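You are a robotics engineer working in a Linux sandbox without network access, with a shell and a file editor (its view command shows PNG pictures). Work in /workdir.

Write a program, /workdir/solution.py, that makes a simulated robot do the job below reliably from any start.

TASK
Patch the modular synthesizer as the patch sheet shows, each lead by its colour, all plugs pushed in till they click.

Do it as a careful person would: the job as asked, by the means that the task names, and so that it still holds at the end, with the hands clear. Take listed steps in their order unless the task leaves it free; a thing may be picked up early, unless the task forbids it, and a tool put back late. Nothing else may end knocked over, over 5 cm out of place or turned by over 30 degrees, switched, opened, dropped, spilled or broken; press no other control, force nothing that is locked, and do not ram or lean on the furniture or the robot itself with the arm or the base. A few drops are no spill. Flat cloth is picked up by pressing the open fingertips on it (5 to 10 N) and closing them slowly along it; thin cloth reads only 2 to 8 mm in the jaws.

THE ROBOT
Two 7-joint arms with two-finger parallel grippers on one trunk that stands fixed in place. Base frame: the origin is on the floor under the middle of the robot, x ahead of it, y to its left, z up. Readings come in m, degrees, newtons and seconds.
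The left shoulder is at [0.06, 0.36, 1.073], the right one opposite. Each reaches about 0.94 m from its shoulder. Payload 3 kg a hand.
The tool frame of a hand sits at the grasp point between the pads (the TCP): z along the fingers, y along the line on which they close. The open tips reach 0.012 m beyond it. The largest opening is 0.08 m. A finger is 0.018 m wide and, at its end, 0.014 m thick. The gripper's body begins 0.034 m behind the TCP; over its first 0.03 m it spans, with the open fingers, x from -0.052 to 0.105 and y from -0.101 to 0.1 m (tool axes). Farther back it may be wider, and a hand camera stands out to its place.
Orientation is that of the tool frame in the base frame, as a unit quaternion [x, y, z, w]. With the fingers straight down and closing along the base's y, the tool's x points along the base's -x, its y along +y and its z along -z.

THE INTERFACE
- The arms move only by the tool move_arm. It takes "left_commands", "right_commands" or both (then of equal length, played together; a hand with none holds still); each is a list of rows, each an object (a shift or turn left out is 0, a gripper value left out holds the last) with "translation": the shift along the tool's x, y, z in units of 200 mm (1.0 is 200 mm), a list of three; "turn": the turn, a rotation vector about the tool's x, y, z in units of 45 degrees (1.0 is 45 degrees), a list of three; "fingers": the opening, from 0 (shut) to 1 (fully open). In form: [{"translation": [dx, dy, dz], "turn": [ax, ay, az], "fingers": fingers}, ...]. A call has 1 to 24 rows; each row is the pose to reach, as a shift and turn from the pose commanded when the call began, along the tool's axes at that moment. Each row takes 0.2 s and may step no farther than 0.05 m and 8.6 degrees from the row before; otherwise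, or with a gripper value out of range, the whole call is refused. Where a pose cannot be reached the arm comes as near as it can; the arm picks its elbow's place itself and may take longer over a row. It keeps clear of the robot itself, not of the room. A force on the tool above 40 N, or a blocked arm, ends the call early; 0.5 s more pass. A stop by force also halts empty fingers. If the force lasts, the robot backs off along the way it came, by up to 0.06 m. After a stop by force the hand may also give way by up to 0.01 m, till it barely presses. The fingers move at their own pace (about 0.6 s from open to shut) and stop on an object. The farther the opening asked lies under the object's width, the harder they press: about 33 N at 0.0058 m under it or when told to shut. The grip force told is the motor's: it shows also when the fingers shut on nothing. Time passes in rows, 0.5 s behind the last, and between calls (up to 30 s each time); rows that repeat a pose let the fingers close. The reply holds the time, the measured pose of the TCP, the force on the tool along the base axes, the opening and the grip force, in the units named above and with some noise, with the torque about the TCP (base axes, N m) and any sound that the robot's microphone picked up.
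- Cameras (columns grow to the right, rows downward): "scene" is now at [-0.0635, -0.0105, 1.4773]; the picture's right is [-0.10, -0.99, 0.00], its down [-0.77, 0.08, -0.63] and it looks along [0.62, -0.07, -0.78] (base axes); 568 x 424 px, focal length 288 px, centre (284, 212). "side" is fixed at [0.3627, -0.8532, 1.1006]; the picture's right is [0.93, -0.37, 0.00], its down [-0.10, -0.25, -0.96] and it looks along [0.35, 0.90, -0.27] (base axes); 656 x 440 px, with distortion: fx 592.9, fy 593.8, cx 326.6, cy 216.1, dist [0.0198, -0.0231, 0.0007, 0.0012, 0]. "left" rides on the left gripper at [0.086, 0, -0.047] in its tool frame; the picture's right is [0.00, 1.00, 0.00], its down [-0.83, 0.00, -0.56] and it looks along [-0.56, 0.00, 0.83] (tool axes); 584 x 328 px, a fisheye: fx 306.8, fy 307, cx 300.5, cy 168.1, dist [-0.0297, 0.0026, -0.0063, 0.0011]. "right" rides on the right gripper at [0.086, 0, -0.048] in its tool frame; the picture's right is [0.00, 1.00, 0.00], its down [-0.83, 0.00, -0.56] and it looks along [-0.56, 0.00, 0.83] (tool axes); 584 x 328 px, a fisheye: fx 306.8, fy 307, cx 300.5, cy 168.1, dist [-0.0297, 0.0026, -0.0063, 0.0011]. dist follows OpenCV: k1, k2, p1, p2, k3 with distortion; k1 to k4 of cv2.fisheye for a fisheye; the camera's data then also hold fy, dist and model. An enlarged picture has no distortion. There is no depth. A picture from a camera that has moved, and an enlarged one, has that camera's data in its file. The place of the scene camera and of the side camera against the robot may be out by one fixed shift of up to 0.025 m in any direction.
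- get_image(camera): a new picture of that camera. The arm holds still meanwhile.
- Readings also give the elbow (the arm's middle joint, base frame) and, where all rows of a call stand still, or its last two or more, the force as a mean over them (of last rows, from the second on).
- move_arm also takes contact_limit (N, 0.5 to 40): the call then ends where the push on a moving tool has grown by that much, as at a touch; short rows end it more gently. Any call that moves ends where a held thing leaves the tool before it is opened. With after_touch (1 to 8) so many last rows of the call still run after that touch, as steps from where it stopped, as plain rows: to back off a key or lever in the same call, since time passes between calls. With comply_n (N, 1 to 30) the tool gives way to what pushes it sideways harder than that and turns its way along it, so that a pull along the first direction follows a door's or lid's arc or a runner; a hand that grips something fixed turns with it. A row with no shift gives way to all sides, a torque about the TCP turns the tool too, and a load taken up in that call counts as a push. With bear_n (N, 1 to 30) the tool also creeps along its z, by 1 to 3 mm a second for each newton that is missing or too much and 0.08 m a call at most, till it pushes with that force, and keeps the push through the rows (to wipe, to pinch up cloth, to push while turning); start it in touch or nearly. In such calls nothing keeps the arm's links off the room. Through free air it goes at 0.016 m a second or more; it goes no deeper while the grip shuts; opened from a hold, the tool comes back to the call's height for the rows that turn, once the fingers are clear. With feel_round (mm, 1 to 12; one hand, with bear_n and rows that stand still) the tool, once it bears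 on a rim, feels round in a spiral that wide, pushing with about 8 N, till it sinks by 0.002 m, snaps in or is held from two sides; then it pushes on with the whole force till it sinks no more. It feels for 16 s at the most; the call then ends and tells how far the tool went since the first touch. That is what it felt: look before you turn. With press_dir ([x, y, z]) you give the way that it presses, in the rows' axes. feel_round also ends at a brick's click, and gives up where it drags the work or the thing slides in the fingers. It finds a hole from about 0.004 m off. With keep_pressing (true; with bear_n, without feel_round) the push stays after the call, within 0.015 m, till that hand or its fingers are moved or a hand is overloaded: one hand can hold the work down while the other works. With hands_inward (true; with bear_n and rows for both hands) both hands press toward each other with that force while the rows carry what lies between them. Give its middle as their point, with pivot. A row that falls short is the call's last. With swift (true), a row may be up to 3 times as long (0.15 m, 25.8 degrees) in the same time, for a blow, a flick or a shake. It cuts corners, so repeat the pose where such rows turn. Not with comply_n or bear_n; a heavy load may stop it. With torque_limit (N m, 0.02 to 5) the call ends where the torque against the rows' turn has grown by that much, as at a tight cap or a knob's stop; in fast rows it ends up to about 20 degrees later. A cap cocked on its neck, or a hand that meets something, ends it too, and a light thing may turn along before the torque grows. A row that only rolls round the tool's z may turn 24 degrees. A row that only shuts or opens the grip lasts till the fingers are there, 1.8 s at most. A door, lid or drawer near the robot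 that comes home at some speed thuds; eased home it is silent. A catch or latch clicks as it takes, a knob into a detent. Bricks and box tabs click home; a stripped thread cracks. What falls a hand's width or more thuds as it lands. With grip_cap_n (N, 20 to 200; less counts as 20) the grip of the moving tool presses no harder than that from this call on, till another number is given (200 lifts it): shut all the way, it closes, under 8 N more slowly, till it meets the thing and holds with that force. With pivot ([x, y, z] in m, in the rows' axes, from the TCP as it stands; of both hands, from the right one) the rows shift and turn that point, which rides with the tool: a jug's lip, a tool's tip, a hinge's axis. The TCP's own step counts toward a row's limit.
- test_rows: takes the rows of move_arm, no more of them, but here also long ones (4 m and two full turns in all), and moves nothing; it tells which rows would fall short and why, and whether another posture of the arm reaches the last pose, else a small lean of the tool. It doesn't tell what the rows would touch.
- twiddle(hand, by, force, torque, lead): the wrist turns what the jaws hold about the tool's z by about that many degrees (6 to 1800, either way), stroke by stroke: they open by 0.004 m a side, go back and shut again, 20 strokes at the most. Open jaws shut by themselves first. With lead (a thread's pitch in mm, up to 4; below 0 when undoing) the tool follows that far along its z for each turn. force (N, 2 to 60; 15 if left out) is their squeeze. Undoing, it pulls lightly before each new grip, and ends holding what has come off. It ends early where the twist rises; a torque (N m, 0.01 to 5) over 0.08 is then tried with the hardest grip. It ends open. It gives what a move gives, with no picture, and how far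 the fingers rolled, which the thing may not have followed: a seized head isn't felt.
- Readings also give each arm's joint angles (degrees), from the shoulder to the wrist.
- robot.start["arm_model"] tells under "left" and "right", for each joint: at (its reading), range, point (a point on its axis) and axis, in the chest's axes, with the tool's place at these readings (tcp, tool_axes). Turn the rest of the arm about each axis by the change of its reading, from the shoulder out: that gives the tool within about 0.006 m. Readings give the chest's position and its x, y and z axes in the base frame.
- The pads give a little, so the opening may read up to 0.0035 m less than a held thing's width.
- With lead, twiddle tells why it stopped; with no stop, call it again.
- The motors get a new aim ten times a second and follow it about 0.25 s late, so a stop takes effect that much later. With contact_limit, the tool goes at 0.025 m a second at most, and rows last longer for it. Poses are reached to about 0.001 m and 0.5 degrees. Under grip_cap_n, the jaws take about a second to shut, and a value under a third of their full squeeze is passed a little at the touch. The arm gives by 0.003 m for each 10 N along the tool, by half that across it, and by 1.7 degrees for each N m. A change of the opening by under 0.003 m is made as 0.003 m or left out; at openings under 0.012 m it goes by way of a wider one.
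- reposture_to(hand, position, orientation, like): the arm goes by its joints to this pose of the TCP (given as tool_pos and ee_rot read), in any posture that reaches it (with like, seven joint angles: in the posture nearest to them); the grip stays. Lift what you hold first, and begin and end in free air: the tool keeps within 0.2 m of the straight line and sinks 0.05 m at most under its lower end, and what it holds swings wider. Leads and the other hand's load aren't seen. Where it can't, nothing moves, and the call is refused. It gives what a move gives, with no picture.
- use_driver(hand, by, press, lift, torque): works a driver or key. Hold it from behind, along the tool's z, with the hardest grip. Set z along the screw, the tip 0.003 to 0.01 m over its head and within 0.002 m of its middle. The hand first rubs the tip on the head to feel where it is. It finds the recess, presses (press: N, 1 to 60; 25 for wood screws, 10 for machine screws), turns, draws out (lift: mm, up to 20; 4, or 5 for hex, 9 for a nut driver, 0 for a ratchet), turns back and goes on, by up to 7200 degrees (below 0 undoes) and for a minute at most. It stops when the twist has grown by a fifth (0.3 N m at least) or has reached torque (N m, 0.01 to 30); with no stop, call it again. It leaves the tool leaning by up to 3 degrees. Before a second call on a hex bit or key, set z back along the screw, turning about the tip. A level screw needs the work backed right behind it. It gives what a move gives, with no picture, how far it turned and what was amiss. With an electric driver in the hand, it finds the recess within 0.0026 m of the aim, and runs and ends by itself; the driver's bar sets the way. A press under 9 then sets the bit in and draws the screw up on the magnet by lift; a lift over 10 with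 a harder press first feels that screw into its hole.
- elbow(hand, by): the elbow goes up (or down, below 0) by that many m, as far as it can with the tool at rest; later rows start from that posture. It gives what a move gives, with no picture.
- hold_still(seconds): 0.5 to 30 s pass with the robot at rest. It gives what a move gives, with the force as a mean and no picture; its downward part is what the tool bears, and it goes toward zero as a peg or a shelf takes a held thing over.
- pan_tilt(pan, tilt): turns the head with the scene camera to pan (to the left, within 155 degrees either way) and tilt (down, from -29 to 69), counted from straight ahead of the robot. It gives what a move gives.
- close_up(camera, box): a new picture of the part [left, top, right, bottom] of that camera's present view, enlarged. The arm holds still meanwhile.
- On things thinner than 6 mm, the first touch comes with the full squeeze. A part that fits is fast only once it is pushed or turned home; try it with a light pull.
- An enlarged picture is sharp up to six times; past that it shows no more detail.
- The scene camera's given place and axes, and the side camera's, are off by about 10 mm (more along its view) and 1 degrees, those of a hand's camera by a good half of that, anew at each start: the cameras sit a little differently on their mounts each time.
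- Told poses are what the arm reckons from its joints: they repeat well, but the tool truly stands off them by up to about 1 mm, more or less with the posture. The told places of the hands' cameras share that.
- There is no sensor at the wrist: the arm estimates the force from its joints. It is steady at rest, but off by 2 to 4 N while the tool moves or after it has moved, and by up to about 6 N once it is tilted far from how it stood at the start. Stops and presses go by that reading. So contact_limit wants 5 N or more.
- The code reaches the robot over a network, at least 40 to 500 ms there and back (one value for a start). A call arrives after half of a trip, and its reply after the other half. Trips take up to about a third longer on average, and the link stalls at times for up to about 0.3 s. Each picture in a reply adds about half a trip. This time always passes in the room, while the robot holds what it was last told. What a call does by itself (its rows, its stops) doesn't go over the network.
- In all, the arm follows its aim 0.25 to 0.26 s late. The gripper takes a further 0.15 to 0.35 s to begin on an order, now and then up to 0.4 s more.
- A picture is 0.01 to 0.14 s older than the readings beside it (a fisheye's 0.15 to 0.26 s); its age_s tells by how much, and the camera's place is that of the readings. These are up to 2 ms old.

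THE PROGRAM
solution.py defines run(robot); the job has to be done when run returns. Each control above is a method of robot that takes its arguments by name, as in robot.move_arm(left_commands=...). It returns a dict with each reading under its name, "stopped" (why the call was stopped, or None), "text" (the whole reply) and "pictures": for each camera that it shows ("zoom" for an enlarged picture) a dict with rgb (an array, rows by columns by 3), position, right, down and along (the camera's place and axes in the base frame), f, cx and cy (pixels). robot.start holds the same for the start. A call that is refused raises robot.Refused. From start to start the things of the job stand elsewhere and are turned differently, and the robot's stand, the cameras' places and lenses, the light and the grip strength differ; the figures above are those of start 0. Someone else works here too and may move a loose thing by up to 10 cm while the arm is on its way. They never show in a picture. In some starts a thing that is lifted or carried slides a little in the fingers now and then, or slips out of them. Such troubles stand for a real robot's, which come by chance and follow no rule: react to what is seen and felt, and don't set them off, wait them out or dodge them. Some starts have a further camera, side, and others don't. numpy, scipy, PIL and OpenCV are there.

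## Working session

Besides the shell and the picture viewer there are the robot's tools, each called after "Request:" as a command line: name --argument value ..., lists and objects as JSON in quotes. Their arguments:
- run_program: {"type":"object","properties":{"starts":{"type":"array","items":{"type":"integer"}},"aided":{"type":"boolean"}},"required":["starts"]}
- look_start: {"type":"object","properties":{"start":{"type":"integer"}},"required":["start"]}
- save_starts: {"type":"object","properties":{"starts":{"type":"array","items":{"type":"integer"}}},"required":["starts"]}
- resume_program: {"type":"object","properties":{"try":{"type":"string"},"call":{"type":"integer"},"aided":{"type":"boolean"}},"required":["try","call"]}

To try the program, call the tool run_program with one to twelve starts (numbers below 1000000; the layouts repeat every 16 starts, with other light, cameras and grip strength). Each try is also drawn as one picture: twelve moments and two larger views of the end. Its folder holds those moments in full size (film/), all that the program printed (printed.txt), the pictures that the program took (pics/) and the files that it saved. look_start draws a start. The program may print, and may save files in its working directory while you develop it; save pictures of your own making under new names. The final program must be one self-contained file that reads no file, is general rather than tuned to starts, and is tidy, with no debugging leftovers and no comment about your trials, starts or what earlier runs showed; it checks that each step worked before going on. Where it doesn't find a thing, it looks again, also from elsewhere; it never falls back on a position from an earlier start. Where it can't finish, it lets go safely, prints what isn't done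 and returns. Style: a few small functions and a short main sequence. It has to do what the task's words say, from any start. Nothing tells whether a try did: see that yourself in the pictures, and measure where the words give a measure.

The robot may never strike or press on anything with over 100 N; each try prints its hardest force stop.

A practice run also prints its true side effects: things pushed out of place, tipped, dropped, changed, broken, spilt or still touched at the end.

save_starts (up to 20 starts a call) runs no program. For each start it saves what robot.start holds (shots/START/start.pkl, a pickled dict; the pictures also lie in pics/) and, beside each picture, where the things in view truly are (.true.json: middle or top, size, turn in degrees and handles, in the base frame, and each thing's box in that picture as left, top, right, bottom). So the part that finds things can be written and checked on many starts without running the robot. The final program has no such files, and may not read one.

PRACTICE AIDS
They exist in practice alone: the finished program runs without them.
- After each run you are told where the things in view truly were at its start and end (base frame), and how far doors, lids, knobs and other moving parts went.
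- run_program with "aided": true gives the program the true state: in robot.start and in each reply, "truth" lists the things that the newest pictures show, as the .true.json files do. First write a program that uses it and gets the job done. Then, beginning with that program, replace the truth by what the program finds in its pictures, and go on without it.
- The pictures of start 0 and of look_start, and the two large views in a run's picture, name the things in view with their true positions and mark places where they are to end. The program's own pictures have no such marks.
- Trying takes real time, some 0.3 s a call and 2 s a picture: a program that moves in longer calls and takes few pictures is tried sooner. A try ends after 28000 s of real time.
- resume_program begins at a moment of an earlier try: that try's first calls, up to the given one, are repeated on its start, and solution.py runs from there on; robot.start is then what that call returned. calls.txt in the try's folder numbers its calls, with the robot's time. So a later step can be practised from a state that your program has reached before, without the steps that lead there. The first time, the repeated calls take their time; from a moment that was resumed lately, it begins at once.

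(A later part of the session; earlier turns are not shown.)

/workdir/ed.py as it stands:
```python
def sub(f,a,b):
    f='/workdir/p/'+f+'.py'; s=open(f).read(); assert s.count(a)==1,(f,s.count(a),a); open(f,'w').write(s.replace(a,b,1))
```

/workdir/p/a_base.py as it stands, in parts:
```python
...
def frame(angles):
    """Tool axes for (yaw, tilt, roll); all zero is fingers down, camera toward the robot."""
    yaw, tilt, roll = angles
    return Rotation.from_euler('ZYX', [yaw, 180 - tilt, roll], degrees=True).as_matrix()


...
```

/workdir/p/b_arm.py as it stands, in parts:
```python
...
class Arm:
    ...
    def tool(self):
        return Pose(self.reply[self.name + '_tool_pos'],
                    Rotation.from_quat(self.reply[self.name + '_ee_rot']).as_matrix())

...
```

```bash
cd /workdir && sed -n 300,445p p/c_job.py; cat fin.py; cat mk.sh; cat p/dbg.py
```

```text
    options = []
    for rank, plug in enumerate(plugs):
        clutter = bench.clutter(view, plug=plug)
        options += [(cost + 0.5 * rank + jack_strain(bench, hand, name), hand, plug, position, angles)
                    for hand in hands for cost, position, angles in grasps(bench, hand, plug, clutter)[:10]]
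    for cost, hand, plug, position, angles in sorted(options, key=lambda item: item[0]):
        bench.other(hand).park()
        if hand.reaches([(position + 0.12 * UP, angles), (position, angles)]):
            log('grasp', round(cost, 1), hand.name, position, angles.round())
            return hand, plug, position, angles
    raise OutOfReach('there is no way to take the plug')


def search(bench, colour, near, spurned):
    """Looks from above, first near a place along the panel; yields views and the loose plugs in them."""
    side = bench.nearer(near).side
    for x, y in ((near, -0.16), (bench.ahead - 0.33 * side, -0.1), (bench.ahead + 0.33 * side, -0.1),
                 (bench.ahead, -0.2), (near, -0.19)):
        hand = bench.nearer(x)
        bench.other(hand).park()
        hand.transit(bench.panel([x, y, 0.22]), bench.facing(0, 3))
        hand.move(hand.position, opening=0, pause=1)
        view = hand.look()
        score, seen = find_panel(view)
        if score > 0.6 and apart(seen, bench.panel) > 0.018:
            track_panel(bench)
        dump('search', [view], colour, bench.panel, bench.sheet, dict(bench.plugged))
        plugs = [(score, plug) for score, plug in bench.loose_plugs(view, colour)
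                 if all(np.linalg.norm(plug.origin - place) > 0.02 for place in spurned)]
        log('search', colour, [(round(float(s), 2), bench.panel.local(p.origin).round(3).tolist(), round(p.heading)) for s, p in plugs[:4]])
        if plugs and plugs[0][0] > 0.72:
            bench.litter = bench.clutter(view, set(COLOURS) - {colour})
            yield view, [plug for score, plug in plugs[:2] if score > max(0.72, plugs[0][0] - 0.15)]


def measure_lying(views, colour, guess):
    """A lying plug's pose and the quality of the fit; its squarish barrel may lie on a corner."""
    def expected(plug):
        return [(plug([-0.012, 0, 0])[2] - guess([-0.012, 0, 0])[2]) / 0.006, plug.axes[2, 0] / 0.15, plug.axes[2, 1]]

    fits = [fit_plug(views, colour, guess.nudged([0, 0, 0], [roll, 0, 0]), expected) for roll in (0, 0.6)]
    return max(fits, key=lambda fit: fit[1])


def look_closely(bench, hand, colour, plug, position, angles):
    """The plug's pose from two views on the way down to it, and the last view."""
    views, across = [], frame(angles)[:, 1]
    for offset in (0.13 * UP + 0.04 * across * np.sign(across @ (hand.shoulder - position)), 0.07 * UP):
        if not hand.move(position + offset, angles, opening=0.02, pause=2):
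            raise OutOfReach('the way to the plug is blocked')
        views.append(hand.zoom(plug([-0.01, 0, 0]), 75))
        if len(views) == 1:
            plug = next((seen for _, seen in bench.loose_plugs(views[0], colour)
                         if np.linalg.norm(seen.origin - plug.origin) < 0.03), plug)
        plug, quality = measure_lying(views, colour, plug)
        show('pick', views[-1:], plug, quality, bench.panel.local(plug.origin), plug.heading, plug.axes[2])
    dump('pick', views, colour, bench.panel, bench.sheet, dict(bench.plugged), plug)
    if quality < 0.35 or plug([-BARREL / 2, 0, 0])[2] < bench.level - 0.006:
        raise OutOfReach('the plug does not lie where it was seen')
    return plug, views[1]


def take(bench, hand, plug, position, angles):
    """Takes a plug by its barrel, pin toward the camera; gives its pose in the tool frame."""
    hand.follow([(position + 0.07 * UP, angles), (position + 0.014 * UP, angles)], step=0.03, pause=1)
    if not hand.move(position, step=0.004, contact_limit=8):
        hand.move(hand.position + 0.0015 * UP)
    log('short by', hand.tool.origin[2] - position[2])
    if hand.tool.origin[2] - position[2] > 0.0065:
        raise Trouble('the fingers landed on something')
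    hand.grip(0)
    check_hold(hand)
    pin = hand.tool.axes.T @ plug.axes[:, 0]
    return in_fingers(hand.tool.local(plug.origin), np.degrees(np.arctan2(pin[0], pin[2])))


def pick_up(bench, colour, name, near):
    """Finds and takes a loose plug of the colour for a jack; gives the hand and the plug's pose in it."""
    spurned = []
    for view, plugs in search(bench, colour, near, spurned):
        hand = None
        try:
            hand, plug, position, angles = choose_grasp(bench, bench.hands, view, plugs, name)
            plug, view = look_closely(bench, hand, colour, plug, position, angles)
            return hand, take(bench, *choose_grasp(bench, [hand], view, [plug], name))
        except OutOfReach as trouble:
            log('note', trouble)
            if hand:
                spurned.append(plug.origin)
                hand.park()
    raise OutOfReach(f'no loose {colour} plug can be taken')


# ---------------------------------------------------------------- regripping

def regrip(bench, hand, colour, held, station):
    """Lets the other hand hold the pin while this one takes the barrel along its fingers."""
    helper, rise = bench.other(hand), 15
    angles = bench.facing(90 * hand.side, lean_of(held) - 90 - rise)
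    carry(hand, [(station - frame(angles) @ held.origin, angles)])
    peek(bench, 'station')
    sideways = bench.facing(90 * hand.side, 90)
    inward = frame(sideways)[:, 2]
    vantage = station - 0.12 * inward + bench.panel.axes @ [0, -0.1, 0.035]
    waiting = np.r_[vantage[:2], max(vantage[2], bench.level + 0.25)]
    helper.reposture(waiting, sideways, SIDEWAYS_JOINTS)
    if not helper.move(vantage, opening=0.022, pause=1):
        raise Trouble('the other hand did not get there')
    held = measure_held(hand, colour, held, helper)
    helper.move(station - 0.06 * inward, pause=1)
    plug = Pose(hand.tool(held.origin), hand.tool.axes @ held.axes)
    helper.move(plug([0.009, 0, 0]) - 0.007 * inward, step=0.02)
    if not 0.001 < helper.grip(0) < 0.005:
        raise Trouble('the other hand missed the pin')
    hand.grip(0.022)
    angles = hand.angles + [0, lean_of(PLUGGING_GRIP) - lean_of(held), 0]
    hand.move(plug.origin - frame(angles) @ PLUGGING_GRIP.origin, angles, pivot=np.array([0, 0, 0.006]), pause=1)
    hand.grip(0)
    peek(bench, 'regrip')
    check_hold(hand)
    helper.grip(0.022)
    helper.follow([(station - 0.06 * inward, None), (vantage, None)], pause=2)
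    plug = Pose(hand.tool.local(plug.origin), hand.tool.axes.T @ plug.axes)
    held = measure_held(hand, colour, plug, helper)
    helper.park()
    carry(hand, [(hand.position - 0.02 * frame(hand.angles)[:, 2], bench.facing(60 * hand.side, -10))], 0.02)
    return held


def bring_first(bench, hand, colour, held, jack):
    """Brings a lead's first plug over its jack, the other laid in front; gives the grip and the side it lies on."""
    offsets = np.outer([0.06, 0.075, 0.045, 0.09, 0.105], [1, -1]).ravel()
    spot = bench.free_spot(jack[0] + offsets * np.sign(bench.ahead - jack[0]))
    side = np.sign(spot - jack[0])
    log('spot', spot - jack[0])
    carry(hand, [(hand.position + 0.15 * UP, None),
                 (bench.panel([bench.panel.local(hand.position)[0], -0.17, 0.28]), bench.facing(75 * hand.side, -25))])
    station = bench.panel([np.clip(jack[0], bench.ahead - 0.1, bench.ahead + 0.1), -0.19, 0.28])
    held = regrip(bench, hand, colour, held, station)
    spot += 0.35 * (spot - jack[0])
    tips = [[spot, -0.25, 0.27], [spot, -0.25, 0.19], jack + [0.02 * side, -0.06, 0.1], jack + [0, 0, 0.04]]
    carry(hand, [upright(bench, held, tip, yaw * side) for tip, yaw in zip(tips, (0, 0, -25, -25))], 0.02)
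    return held, -25 * side


def bring_second(bench, hand, colour, held, jack, anchor):
import re
s=''.join(open(f'p/{n}.py').read() for n in ('a_base','a_vis','a_wplug','b_arm','c_job'))
out=[]
for l in s.split('\n'):
    if re.match(r'\s*(log|show|dump|_save|peek|snapshot|keep)\(',l) or l.strip()=='plug.out = out': continue
    out.append(l)
s='\n'.join(out).replace('start(robot)','Bench(robot)').replace('if not RESUME: survey','survey')
s=s.replace('plug, quality = fit_held(views, colour, held, min(hand.width, hand.thickness), pin_shows)\n    return plug','return fit_held(views, colour, held, min(hand.width, hand.thickness), pin_shows)[0]')
s=s.replace('except OutOfReach as trouble:','except OutOfReach:')
open('final.py','w').write(s.rstrip()+'\n')
cd /workdir; cat p/a_base.py p/a_vis.py p/a_wplug.py p/b_arm.py p/c_job.py p/dbg.py "$@" > solution.py; python3 -m py_compile solution.py; date


_log=open('log.txt','w')
def log(*a):
    print(*a,file=_log,flush=True)
def _brief(r, n):
    extra=[l for l in r['text'].split('\n') if not l.startswith(('left_','right_','chest','head','time','left joints','right joints'))]
    return '%s t=%.1f at %s F %s w %s q %s el %s %s'%(n,r['time'],r[n+'_tool_pos'],r[n+'_contact_force'],r[n+'_width'],np.round(r[n+'_joint angles']).astype(int).tolist(),np.round(r[n+'_elbow'],2).tolist(),extra or '')
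_follow=Arm.follow
def _f(self,*a,**k):
    ok=_follow(self,*a,**k); log('   ','ok ' if ok else 'BAD',_brief(self.reply,self.name),np.round(self.angles).tolist()); return ok
Arm.follow=_f
_send=Arm.send
def _s(self,rows,**k):
    ok=_send(self,rows,**k)
    if 'translation' not in rows[0]: log('   ','ok ' if ok else 'BAD',_brief(self.reply,self.name),'grip' if 'fingers' in rows[0] else 'revolve')
    return ok
Arm.send=_s
_bench=[]
np.set_printoptions(precision=4,suppress=True,linewidth=200)
LIMIT=7
PEEK=()
_count=[0]
def _save(kind,im):
    _count[0]+=1
    cv2.imwrite('d%03d_%s.jpg'%(_count[0],kind),np.uint8(np.clip(im,0,1)*255)[...,::-1])
def overlay(views,plug):
    ims=[]
    for i,view in enumerate(views):
        im=view.rgb.copy(); pts,n,parts=outline(view,plug,7)
        for q in view.project(plug(pts))+i*plug.out*view.data['f']/view.pose.local(plug.origin)[2]:
            cv2.circle(im,(int(round(q[0]*16)),int(round(q[1]*16))),14,(0,1,1),-1,cv2.LINE_8,4)
        ims.append(cv2.resize(im,(480,480),interpolation=cv2.INTER_AREA))
    return np.hstack(ims)
def dump(kind,views,*rest):
    import pickle
    plain=lambda o:(o.origin,o.axes) if isinstance(o,Pose) else o
    pickle.dump(([(np.uint8(np.clip(v.rgb,0,1)*255),plain(v.pose),{k:x for k,x in v.data.items() if k!='rgb'}) for v in views],[plain(r) for r in rest]),open('k%03d_%s.pkl'%(_count[0]+1,kind),'wb'))
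def show(kind,views,plug,*info):
    _save(kind+'2'*(len(views)>1),overlay(views,plug))
    log('show',_count[0],kind,*[np.round(i,4 if np.ndim(i)==0 and i<0.02 else 3 if np.max(np.abs(i))<2 else 1) for i in info])
def _scene(bench,kind,centre,hw,hh):
    r=bench.hands[0].robot
    v=View.of(r.start['pictures']['scene']); q=v.project(bench.panel(centre)); s=v.data['f']/288
    box=[max(0,int(q[0]-hw*s)),max(0,int(q[1]-hh*s)),int(q[0]+hw*s),int(q[1]+hh*s)]
    _save(kind,r.close_up(camera='scene',box=box)['pictures']['zoom']['rgb']/255); log('scene',_count[0],kind)
def peek(bench,kind,force=False):
    if force or kind in PEEK:
        _scene(bench or _bench[0],kind,[0.19,-0.1,0.06],130,90)
def snapshot(bench):
    for h in bench.hands: h.park()
    _scene(bench,'snap',[0.19,-0.06,0],115,65)
RESUME=None
def keep(bench):
    _bench[:]=[bench]
    P=lambda p:(p.origin.tolist(),p.axes.tolist())
    log('state',repr(dict(panel=P(bench.panel),sheet=P(bench.sheet),patch=bench.patch,seated=bench.plugged,
        hands=[(h.mount.tolist(),np.ravel(h.gains).tolist(),[m.tolist() for m in h.misses]) for h in bench.hands])))
def start(robot):
    if not RESUME:
        return Bench(robot)
    pics={n:robot.get_image(camera=n)['pictures'][n] for n in ('left','right','scene')}
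    robot.start.update(robot.hold_still(seconds=0.5)); robot.start['pictures']=pics
    bench=Bench(robot); bench.panel=Pose(*RESUME['panel']); bench.sheet=Pose(*RESUME['sheet']); bench.patch=RESUME['patch']; bench.plugged={k:0 if isinstance(v,str) else v for k,v in RESUME['seated'].items()}
    for h,(m,g,mi) in zip(bench.hands,RESUME['hands']):
        h.mount=np.array(m); h.gains=np.array(g); h.misses=[np.array(x) for x in mi]
    return bench
```

```bash
cd /workdir && cat p/a_vis.py p/a_wplug.py
```

```text
def white_balance(view):
    """Gains that make the bench, the largest bright and nearly colourless thing, grey."""
    _, saturation, value = cv2.split(cv2.cvtColor(view.rgb, cv2.COLOR_RGB2HSV))
    bench = np.median(view.rgb[(saturation < 0.2) & (value > 0.3)], 0)
    return bench.mean() / bench


def tint(rgb, *colours):
    """For each pixel, from 0 to 1, how surely it has one of these leads' colours."""
    hue, saturation, value = cv2.split(cv2.cvtColor(rgb, cv2.COLOR_RGB2HSV))
    margins = [np.min([(tolerance - np.abs((hue - middle + 180) % 360 - 180)) / 4,
                       (saturation / full - 0.5) / 0.3, (value - darkest) / 0.06], 0)
               for middle, tolerance, full, darkest in map(COLOURS.get, colours)]
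    return np.clip(np.max(margins, 0) + 0.5, 0, 1).astype(np.float32)


def spot_jacks(view, panel, reach, names=JACKS):
    """Pixels of the empty jacks that show within `reach` of where they should be."""
    step, half = 0.00015, 0.003
    radius = np.hypot(*np.meshgrid(*[np.arange(-half, half + step / 2, step)] * 2))
    template = np.interp(radius, [0.0019, 0.0026, 0.0028, 0.0034], [0, 1, 1, 0.45])
    found = {}
    for name in names:
        if view.sees(panel(JACKS[name]), 20):
            low = JACKS[name][:2] - reach - half
            score, place = best_match(grey(view.flatten(panel, low, low + 2 * (reach + half), step)), template)
            if score > 0.7:
                found[name] = view.project(panel([*(low + half + place * step), 0]))
    return found


def jack_errors(view, panel, spotted):
    """How far, in mm across the line of sight, the spotted jacks are from their places."""
    places = panel(np.reshape([JACKS[name] for name in spotted], (-1, 3)))
    scale = 1000 * view.pose.local(places)[:, 2:] / view.data['f']
    return (view.project(places) - np.reshape(list(spotted.values()), (-1, 2))) * scale


def calibrate(pictures, panel, names=JACKS, leeway=1):
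    """Each camera's mount and the panel's pose, from enlarged pictures of the jacks.

    The rough height is kept unless the pictures speak clearly against it. With little
    leeway the mounts stay as they are, too.
    """
    spread = leeway * np.r_[np.repeat([0.05, 0.1] * 2, 3), np.inf, np.inf, 0.1, np.inf]

    def unpack(x):
        return x[:12].reshape(2, 6), panel.nudged(x[12:15], [0, 0, x[15]])

    def errors(x):
        mounts, pose = unpack(x)
        return np.concatenate([jack_errors(view.mounted(mounts[hand]), pose, spotted).ravel()
                               for hand, view, spotted in seen] + [x / spread, np.full(10, x[14] / 0.001)])

    x = np.zeros(16)
    for reach, slack in ((0.016, 3), (0.005, 1), (0.002, 0.3)):
        mounts, pose = unpack(x)
        seen = [(hand, view, spot_jacks(view.mounted(mounts[hand]), pose, reach, names)) for hand, view in pictures]
        fit = least_squares(errors, x, x_scale=0.01, loss='cauchy', f_scale=slack)
        x = fit.x
    return (*unpack(x), [len(spotted) for _, _, spotted in seen], fit.fun)


def read_sheet(view, panel):
    """The sheet's pose and, for each colour, the two jacks that its diagram marks (or None)."""
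    step, low, high = 0.0015, np.array([-0.15, 0.1]), np.array([0.5, 0.27])
    corner = np.min(list(DIAGRAM.values()), 0) - 0.012
    template = np.zeros(np.int32((np.max(list(DIAGRAM.values()), 0) + 0.012 - corner) / step)[::-1], np.float32)
    for place in DIAGRAM.values():
        cv2.circle(template, np.rint((place - corner) / step).astype(int).tolist(), 4, 1, -1)
    tints = {colour: tint(view.rgb, colour) for colour in COLOURS}
    coloured, found = np.max(list(tints.values()), 0), []
    for distance in np.arange(0.06, 0.2, 0.012):
        for turn in np.radians(np.arange(-16, 17, 2)):
            plane = panel.nudged([0.19, distance, CASE[0, 2]], [0, 0, turn]).nudged([-0.19, 0, 0], [np.pi / 3, 0, 0])
            dots = cv2.morphologyEx(view.flatten(plane, low, high, step, coloured), cv2.MORPH_OPEN, np.ones((3, 3)))
            score, place = best_match(dots, template - template.mean(), cv2.TM_CCORR)
            found.append((score, plane.nudged([*(low + place * step - corner), 0])))
    sheet = max(found, key=lambda item: item[0])[1]
    patch = {}
    for name, place in DIAGRAM.items():
        share = {colour: view.flatten(sheet, place - 0.003, place + 0.003, 0.001, tints[colour]).mean()
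                 for colour in COLOURS}
        if max(share.values()) > 0.4:
            patch.setdefault(max(share, key=share.get), []).append(name)
    complete = len(patch) == len(COLOURS) and all(len(ends) == 2 for ends in patch.values())
    return sheet, patch if complete else None


def standing_height(view, jack, colour):
    """How far above its seat the plug in a jack stands, if its barrel's two ends show and agree; else None."""
    toward, step, tints = unit((view.pose.origin - jack) * [1, 1, 0]), 0.0004, tint(view.rgb, colour)
    middle = Pose(jack, np.c_[np.cross(UP, toward), UP, toward])
    front = view.flatten(middle.nudged([0, 0, PLUG_RADIUS]), [-0.003, -0.002], [0.003, 0.04], step, tints).mean(1) > 0.6
    wide = view.flatten(middle, [-0.008, 0], [0.008, 0.045], step, tints).sum(1) * step > 0.0095
    feet = [row * step - 0.002 for row in range(35) if front[row:row + 8].all() and front[row:row + 55].mean() > 0.6]
    top = step * (46 + np.argmin(np.r_[wide[50:], False])) - BARREL
    return (feet[0] + top) / 2 if feet and wide[50] and abs(top - feet[0]) < 0.0021 else None


def ring(x, radius, squareness=2.0):
    turn = np.linspace(0, 2 * np.pi, 24, endpoint=False)
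    round_ = np.stack([np.cos(turn), np.sin(turn)], 1)
    return np.c_[np.full(24, x), radius * round_ / np.linalg.norm(round_, squareness, 1, True)]


# Corners of the plug's convex parts: barrel, strain relief and pin.
PLUG_PARTS = [np.vstack([ring(0, PLUG_RADIUS, 3.5), ring(-BARREL, PLUG_RADIUS, 3.5)]),
              np.vstack([ring(-BARREL, 0.0036), ring(-BARREL - RELIEF, 0.0025)]),
              np.vstack([ring(0, 0.00175), ring(PIN - 0.002, 0.00175), ring(PIN, 0.001)])]


def spot_plugs(view, tints, plane, low, high):
    """Scores and rough poses of plug-shaped patches of colour that lie on a level plane."""
    step, headings = 0.0012, np.arange(0, 360, 10)
    flat = view.flatten(plane, low, high, step, tints)
    left, top, width, height = cv2.boundingRect(cv2.erode(np.uint8(flat > 0.5), np.ones((4, 4))))
    if width == 0:
        return []
    flat = np.pad(flat, 45)[top:top + height + 90, left:left + width + 90]
    x, y = np.meshgrid(*[np.arange(-40, 41) * step] * 2)
    scores = []
    for heading in np.radians(headings):
        along, across = x * np.cos(heading) + y * np.sin(heading), np.abs(y * np.cos(heading) - x * np.sin(heading))
        zones = [(0.9, (np.abs(along) < 0.011) & (across < 0.0048)),
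                 (0.25, (np.abs(along + 0.024) < 0.011) & (across < 0.002)),
                 (-0.8, (np.abs(along) < 0.02) & (np.abs(across - 0.0105) < 0.002)),
                 (-0.3, (np.abs(along - 0.021) < 0.005) & (across < 0.005))]
        scores.append(cv2.filter2D(flat, -1, np.float32(sum(gain * zone / zone.sum() for gain, zone in zones))))
    best, found = np.max(scores, 0), []
    while best.max() > 0.55 and len(found) < 4:
        row, column = np.unravel_index(best.argmax(), best.shape)
        heading = headings[np.argmax([score[row, column] for score in scores])]
        middle = plane([*(low + step * (np.array([column + left, row + top]) - 45)), 0])
        found.append((best.max(), Pose.level(middle, plane.heading + heading).nudged([BARREL / 2, 0, 0])))
        rear = np.array([column, row]) - 22 * np.array([np.cos(np.radians(heading)), np.sin(np.radians(heading))])
        cv2.line(best, (int(column), int(row)), rear.astype(int).tolist(), 0, 14)
        cv2.circle(best, (int(column), int(row)), 10, 0, -1)
    return found


def outline(view, plug, spacing):
    """Points of the plug on its outline, their outward directions in the picture, and their parts."""
    hulls, found = [], []
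    for corners in PLUG_PARTS:
        pixels = view.project(plug(corners))
        order = cv2.convexHull(np.float32(pixels), returnPoints=False)[:, 0]
        sides = np.roll(pixels[order], -1, 0) - pixels[order]
        lengths = np.linalg.norm(sides, axis=1) + 1e-9
        hulls.append((corners[order], pixels[order], sides[:, ::-1] * [1, -1] / lengths[:, None], lengths))
    for part, (corners, _, normals, lengths) in enumerate(hulls):
        place = np.interp(np.arange(0, lengths.sum(), spacing), np.r_[0, np.cumsum(lengths)], range(len(lengths) + 1))
        side, share = place.astype(int), place[:, None] % 1
        points = corners[side] * (1 - share) + np.roll(corners, -1, 0)[side] * share
        pixels = view.project(plug(points))
        outside = np.all([((pixels[:, None] - rim) * outward).sum(2).max(1) > 1.5
                          for other, (_, rim, outward, _) in enumerate(hulls) if other != part], 0)
        found.append((points[outside], normals[side][outside], np.full(outside.sum(), part)))
    return [np.concatenate(items) for items in zip(*found)]


def find_edges(view, tints, pixels, normals, coloured, reach):
    """How far along each normal the plug's edge lies, and how clearly it shows (0 to 1).

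    `tints` is 1 on the plug's colour and -1 on other leads, whose edges do not count.
    """
    steps, gap = np.arange(-reach - 3, reach + 3.1, 0.25), 12
    lines = pixels[:, None] + normals[:, None] * steps[:, None]
    rgb, inside = cv2.GaussianBlur(sample(view.rgb, lines), (13, 1), 3), sample(tints, lines)
    contrast = np.linalg.norm(np.gradient(rgb, axis=1), axis=2)[:, gap:-gap] * 4
    before, after = inside[:, :-2 * gap], inside[:, 2 * gap:]
    fitting = np.where(coloured[:, None], before - after > 0.35, before < 0.5) & (np.minimum(before, after) > -0.3)
    evidence = contrast * fitting * (1 - 0.6 * (steps[gap:-gap] / reach) ** 2)
    in_view = np.all((pixels > 4) & (pixels < np.array(view.rgb.shape[1::-1]) - 5), 1)
    return steps[gap + evidence.argmax(1)], np.clip(evidence.max(1) / 0.03, 0, 1) * in_view


def fit_plug(views, colour, plug, expected, shows=lambda points, eye: 1):
    """The pose that fits the plug's outline to the views, and the least share of an outline that fits.

    `expected(pose)` gives the errors of what is known beforehand, in standard deviations, and
    `shows(points, eye)` tells which points are not hidden. A second view may be a little out.
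    """
    others, out = set(COLOURS) - {colour}, np.zeros(2)
    tints = [tint(view.rgb, colour) - cv2.dilate(tint(view.rgb, *others), np.ones((3, 3))) for view in views]
    for reach in (0.005, 0.003, 0.002, 0.0013, 0.0008, 0.0005):
        measured = []
        for index, (view, image) in enumerate(zip(views, tints)):
            scale = view.data['f'] / view.pose.local(plug.origin)[2]
            points, normals, parts = outline(view, plug, 0.0004 * scale)
            pixels = view.project(plug(points)) + index * out * scale
            offsets, clear = find_edges(view, image, pixels, normals, parts < 2, max(2, reach * scale))
            matters = np.array([1, 0.6, 0.7 * (reach < 0.002)])[parts] * np.where(points[:, 0] > PIN - 0.001, 2, 1)
            measured.append((view, points, normals, (pixels * normals).sum(1) + offsets, scale, clear,
                             matters * shows(plug(points), view.pose.origin)))

        def gaps(pose, shift):
            return [((view.project(pose(points)) * normals).sum(1) - edge) / scale + index * normals @ shift
                    for index, (view, points, normals, edge, scale, _, _) in enumerate(measured)]

        def errors(x):
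            pose, slack = plug.nudged(x[:3], x[3:6]), reach / 3
            soft = [np.arcsinh(gap / slack) / (1 + (gap / slack) ** 2) ** 0.125 * clear * matters * 12 * reach ** 0.45
                    for gap, (*_, clear, matters) in zip(gaps(pose, x[6:]), measured)]
            return np.concatenate([*soft, expected(pose), x[6:] / max(0.0005, reach)])

        scales = np.repeat([0.001, 0.05, 0.001], [3, 3, 2])
        x = least_squares(errors, np.r_[np.zeros(6), out], x_scale=scales, max_nfev=8).x
        plug, out = plug.nudged(x[:3], x[3:6]), x[6:]
    plug.out = out
    return plug, min(np.average(np.exp(-(gap / 0.0003) ** 2) * (clear > 0.3), weights=matters + 1e-6)
                     for gap, (*_, clear, matters) in zip(gaps(plug, out), measured))
```

```bash
cd /workdir && python3 - <<'E'
from ed import sub
sub('b_arm', """        turn = Rotation.from_matrix(self.tool.axes @ frame([0, 0, 0]))
        angles = turn.as_euler('ZYX', degrees=True) * [1, -1, -1]
        if abs(self.angles[1]) > 85 and self.twist < 5:
            angles = self.angles.copy()
        angles[0] += 360 * np.round((self.angles[0] - angles[0]) / 360)
        self.position, self.angles = self.tool.origin, angles
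""", """        self.position = self.tool.origin
        if abs(self.angles[1]) <= 85 or self.twist >= 5:  # with level fingers, yaw and roll cannot be told apart
            turn = Rotation.from_matrix(self.tool.axes @ frame([0, 0, 0]))
            angles = turn.as_euler('ZYX', degrees=True) * [1, -1, -1]
            angles[0] += 360 * np.round((self.angles[0] - angles[0]) / 360)
            self.angles = angles
""")
sub('b_arm', "np.array([0.48, 0.3 * self.side, 1.06])", "np.array([0.46, 0.42 * self.side, 1.06])")
E
sh mk.sh x.py; cat x.py; cat tr.sh; ls -d 0[23]*_start* | tail -5; ls
```

```text
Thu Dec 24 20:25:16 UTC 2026
LIMIT=7
# troubles and oddities only
for r in "$@"; do for d in runs/$r; do echo "## ${d#runs/}"; python3 - $d/log.txt <<'PY'
import sys,re
L=open(sys.argv[1]).read().split('\n'); blocks=[]
for l in L:
    if l.startswith('====='): blocks.append([l])
    elif blocks: blocks[-1].append(l)
for b in blocks:
    n=lambda k:sum(l.startswith(k) for l in b)
    tr=[l for l in b if l.startswith('TROUBLE')]; bad=[l for l in b if l.startswith('    BAD')]
    sc=[l.split()[1] for l in b if l.startswith('scene') and 'trouble' in l]
    gaps=[l.split()[1] for l in b if l.startswith('gap')]
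    jk=[l for l in b if l.startswith('jack') and 'False' in l]
    gr=[l.split()[1] for l in b if l.startswith('grasp')]
    if tr or bad or n('poke')>5 or n('push')>2 or n('search')>1 or jk or n('note') or (gaps and float(gaps[-1])>0.6):
        print(b[0][6:],'| s',n('search'),'g',*gr,'poke',n('poke'),'gap',*gaps,'bad',len(bad),'hidden'*len(jk),*[l[5:].replace('np.float64','') for l in b if l.startswith('note')],*[t[8:].upper() for t in tr],*sc)
PY
done; done
R.pkl
R0.pkl
R1.pkl
__pycache__
ba0.py
blk.sh
dev.py
dm.py
dv.py
e.py
e1.py
e10.py
e11.py
e2.py
e3.py
e4.py
e5.py
e6.py
e7.py
e8.py
e9.py
ed.py
fin.py
final.py
fp.py
ft.py
hv.py
jq.py
kin.py
last.py
lg.sh
lib0.py
lib1.py
mk.sh
mont.py
o1.txt
o2.txt
p
p_015
p_019
p_020
p_028
p_twirl
pics
pt.py
r.py
rs.py
runs
rv.py
sd.py
shots
side0.py
sol_keep.py
solution.py
start0
t1.py
t10.py
t11.py
t12.py
t13.py
t14.py
t15.py
t16.py
t2.py
t3.py
t4.py
t5.py
t6.py
t7.py
t8.py
t9.py
tr.sh
v
x.pyls: cannot access '0[23]*_start*': No such file or directory
```

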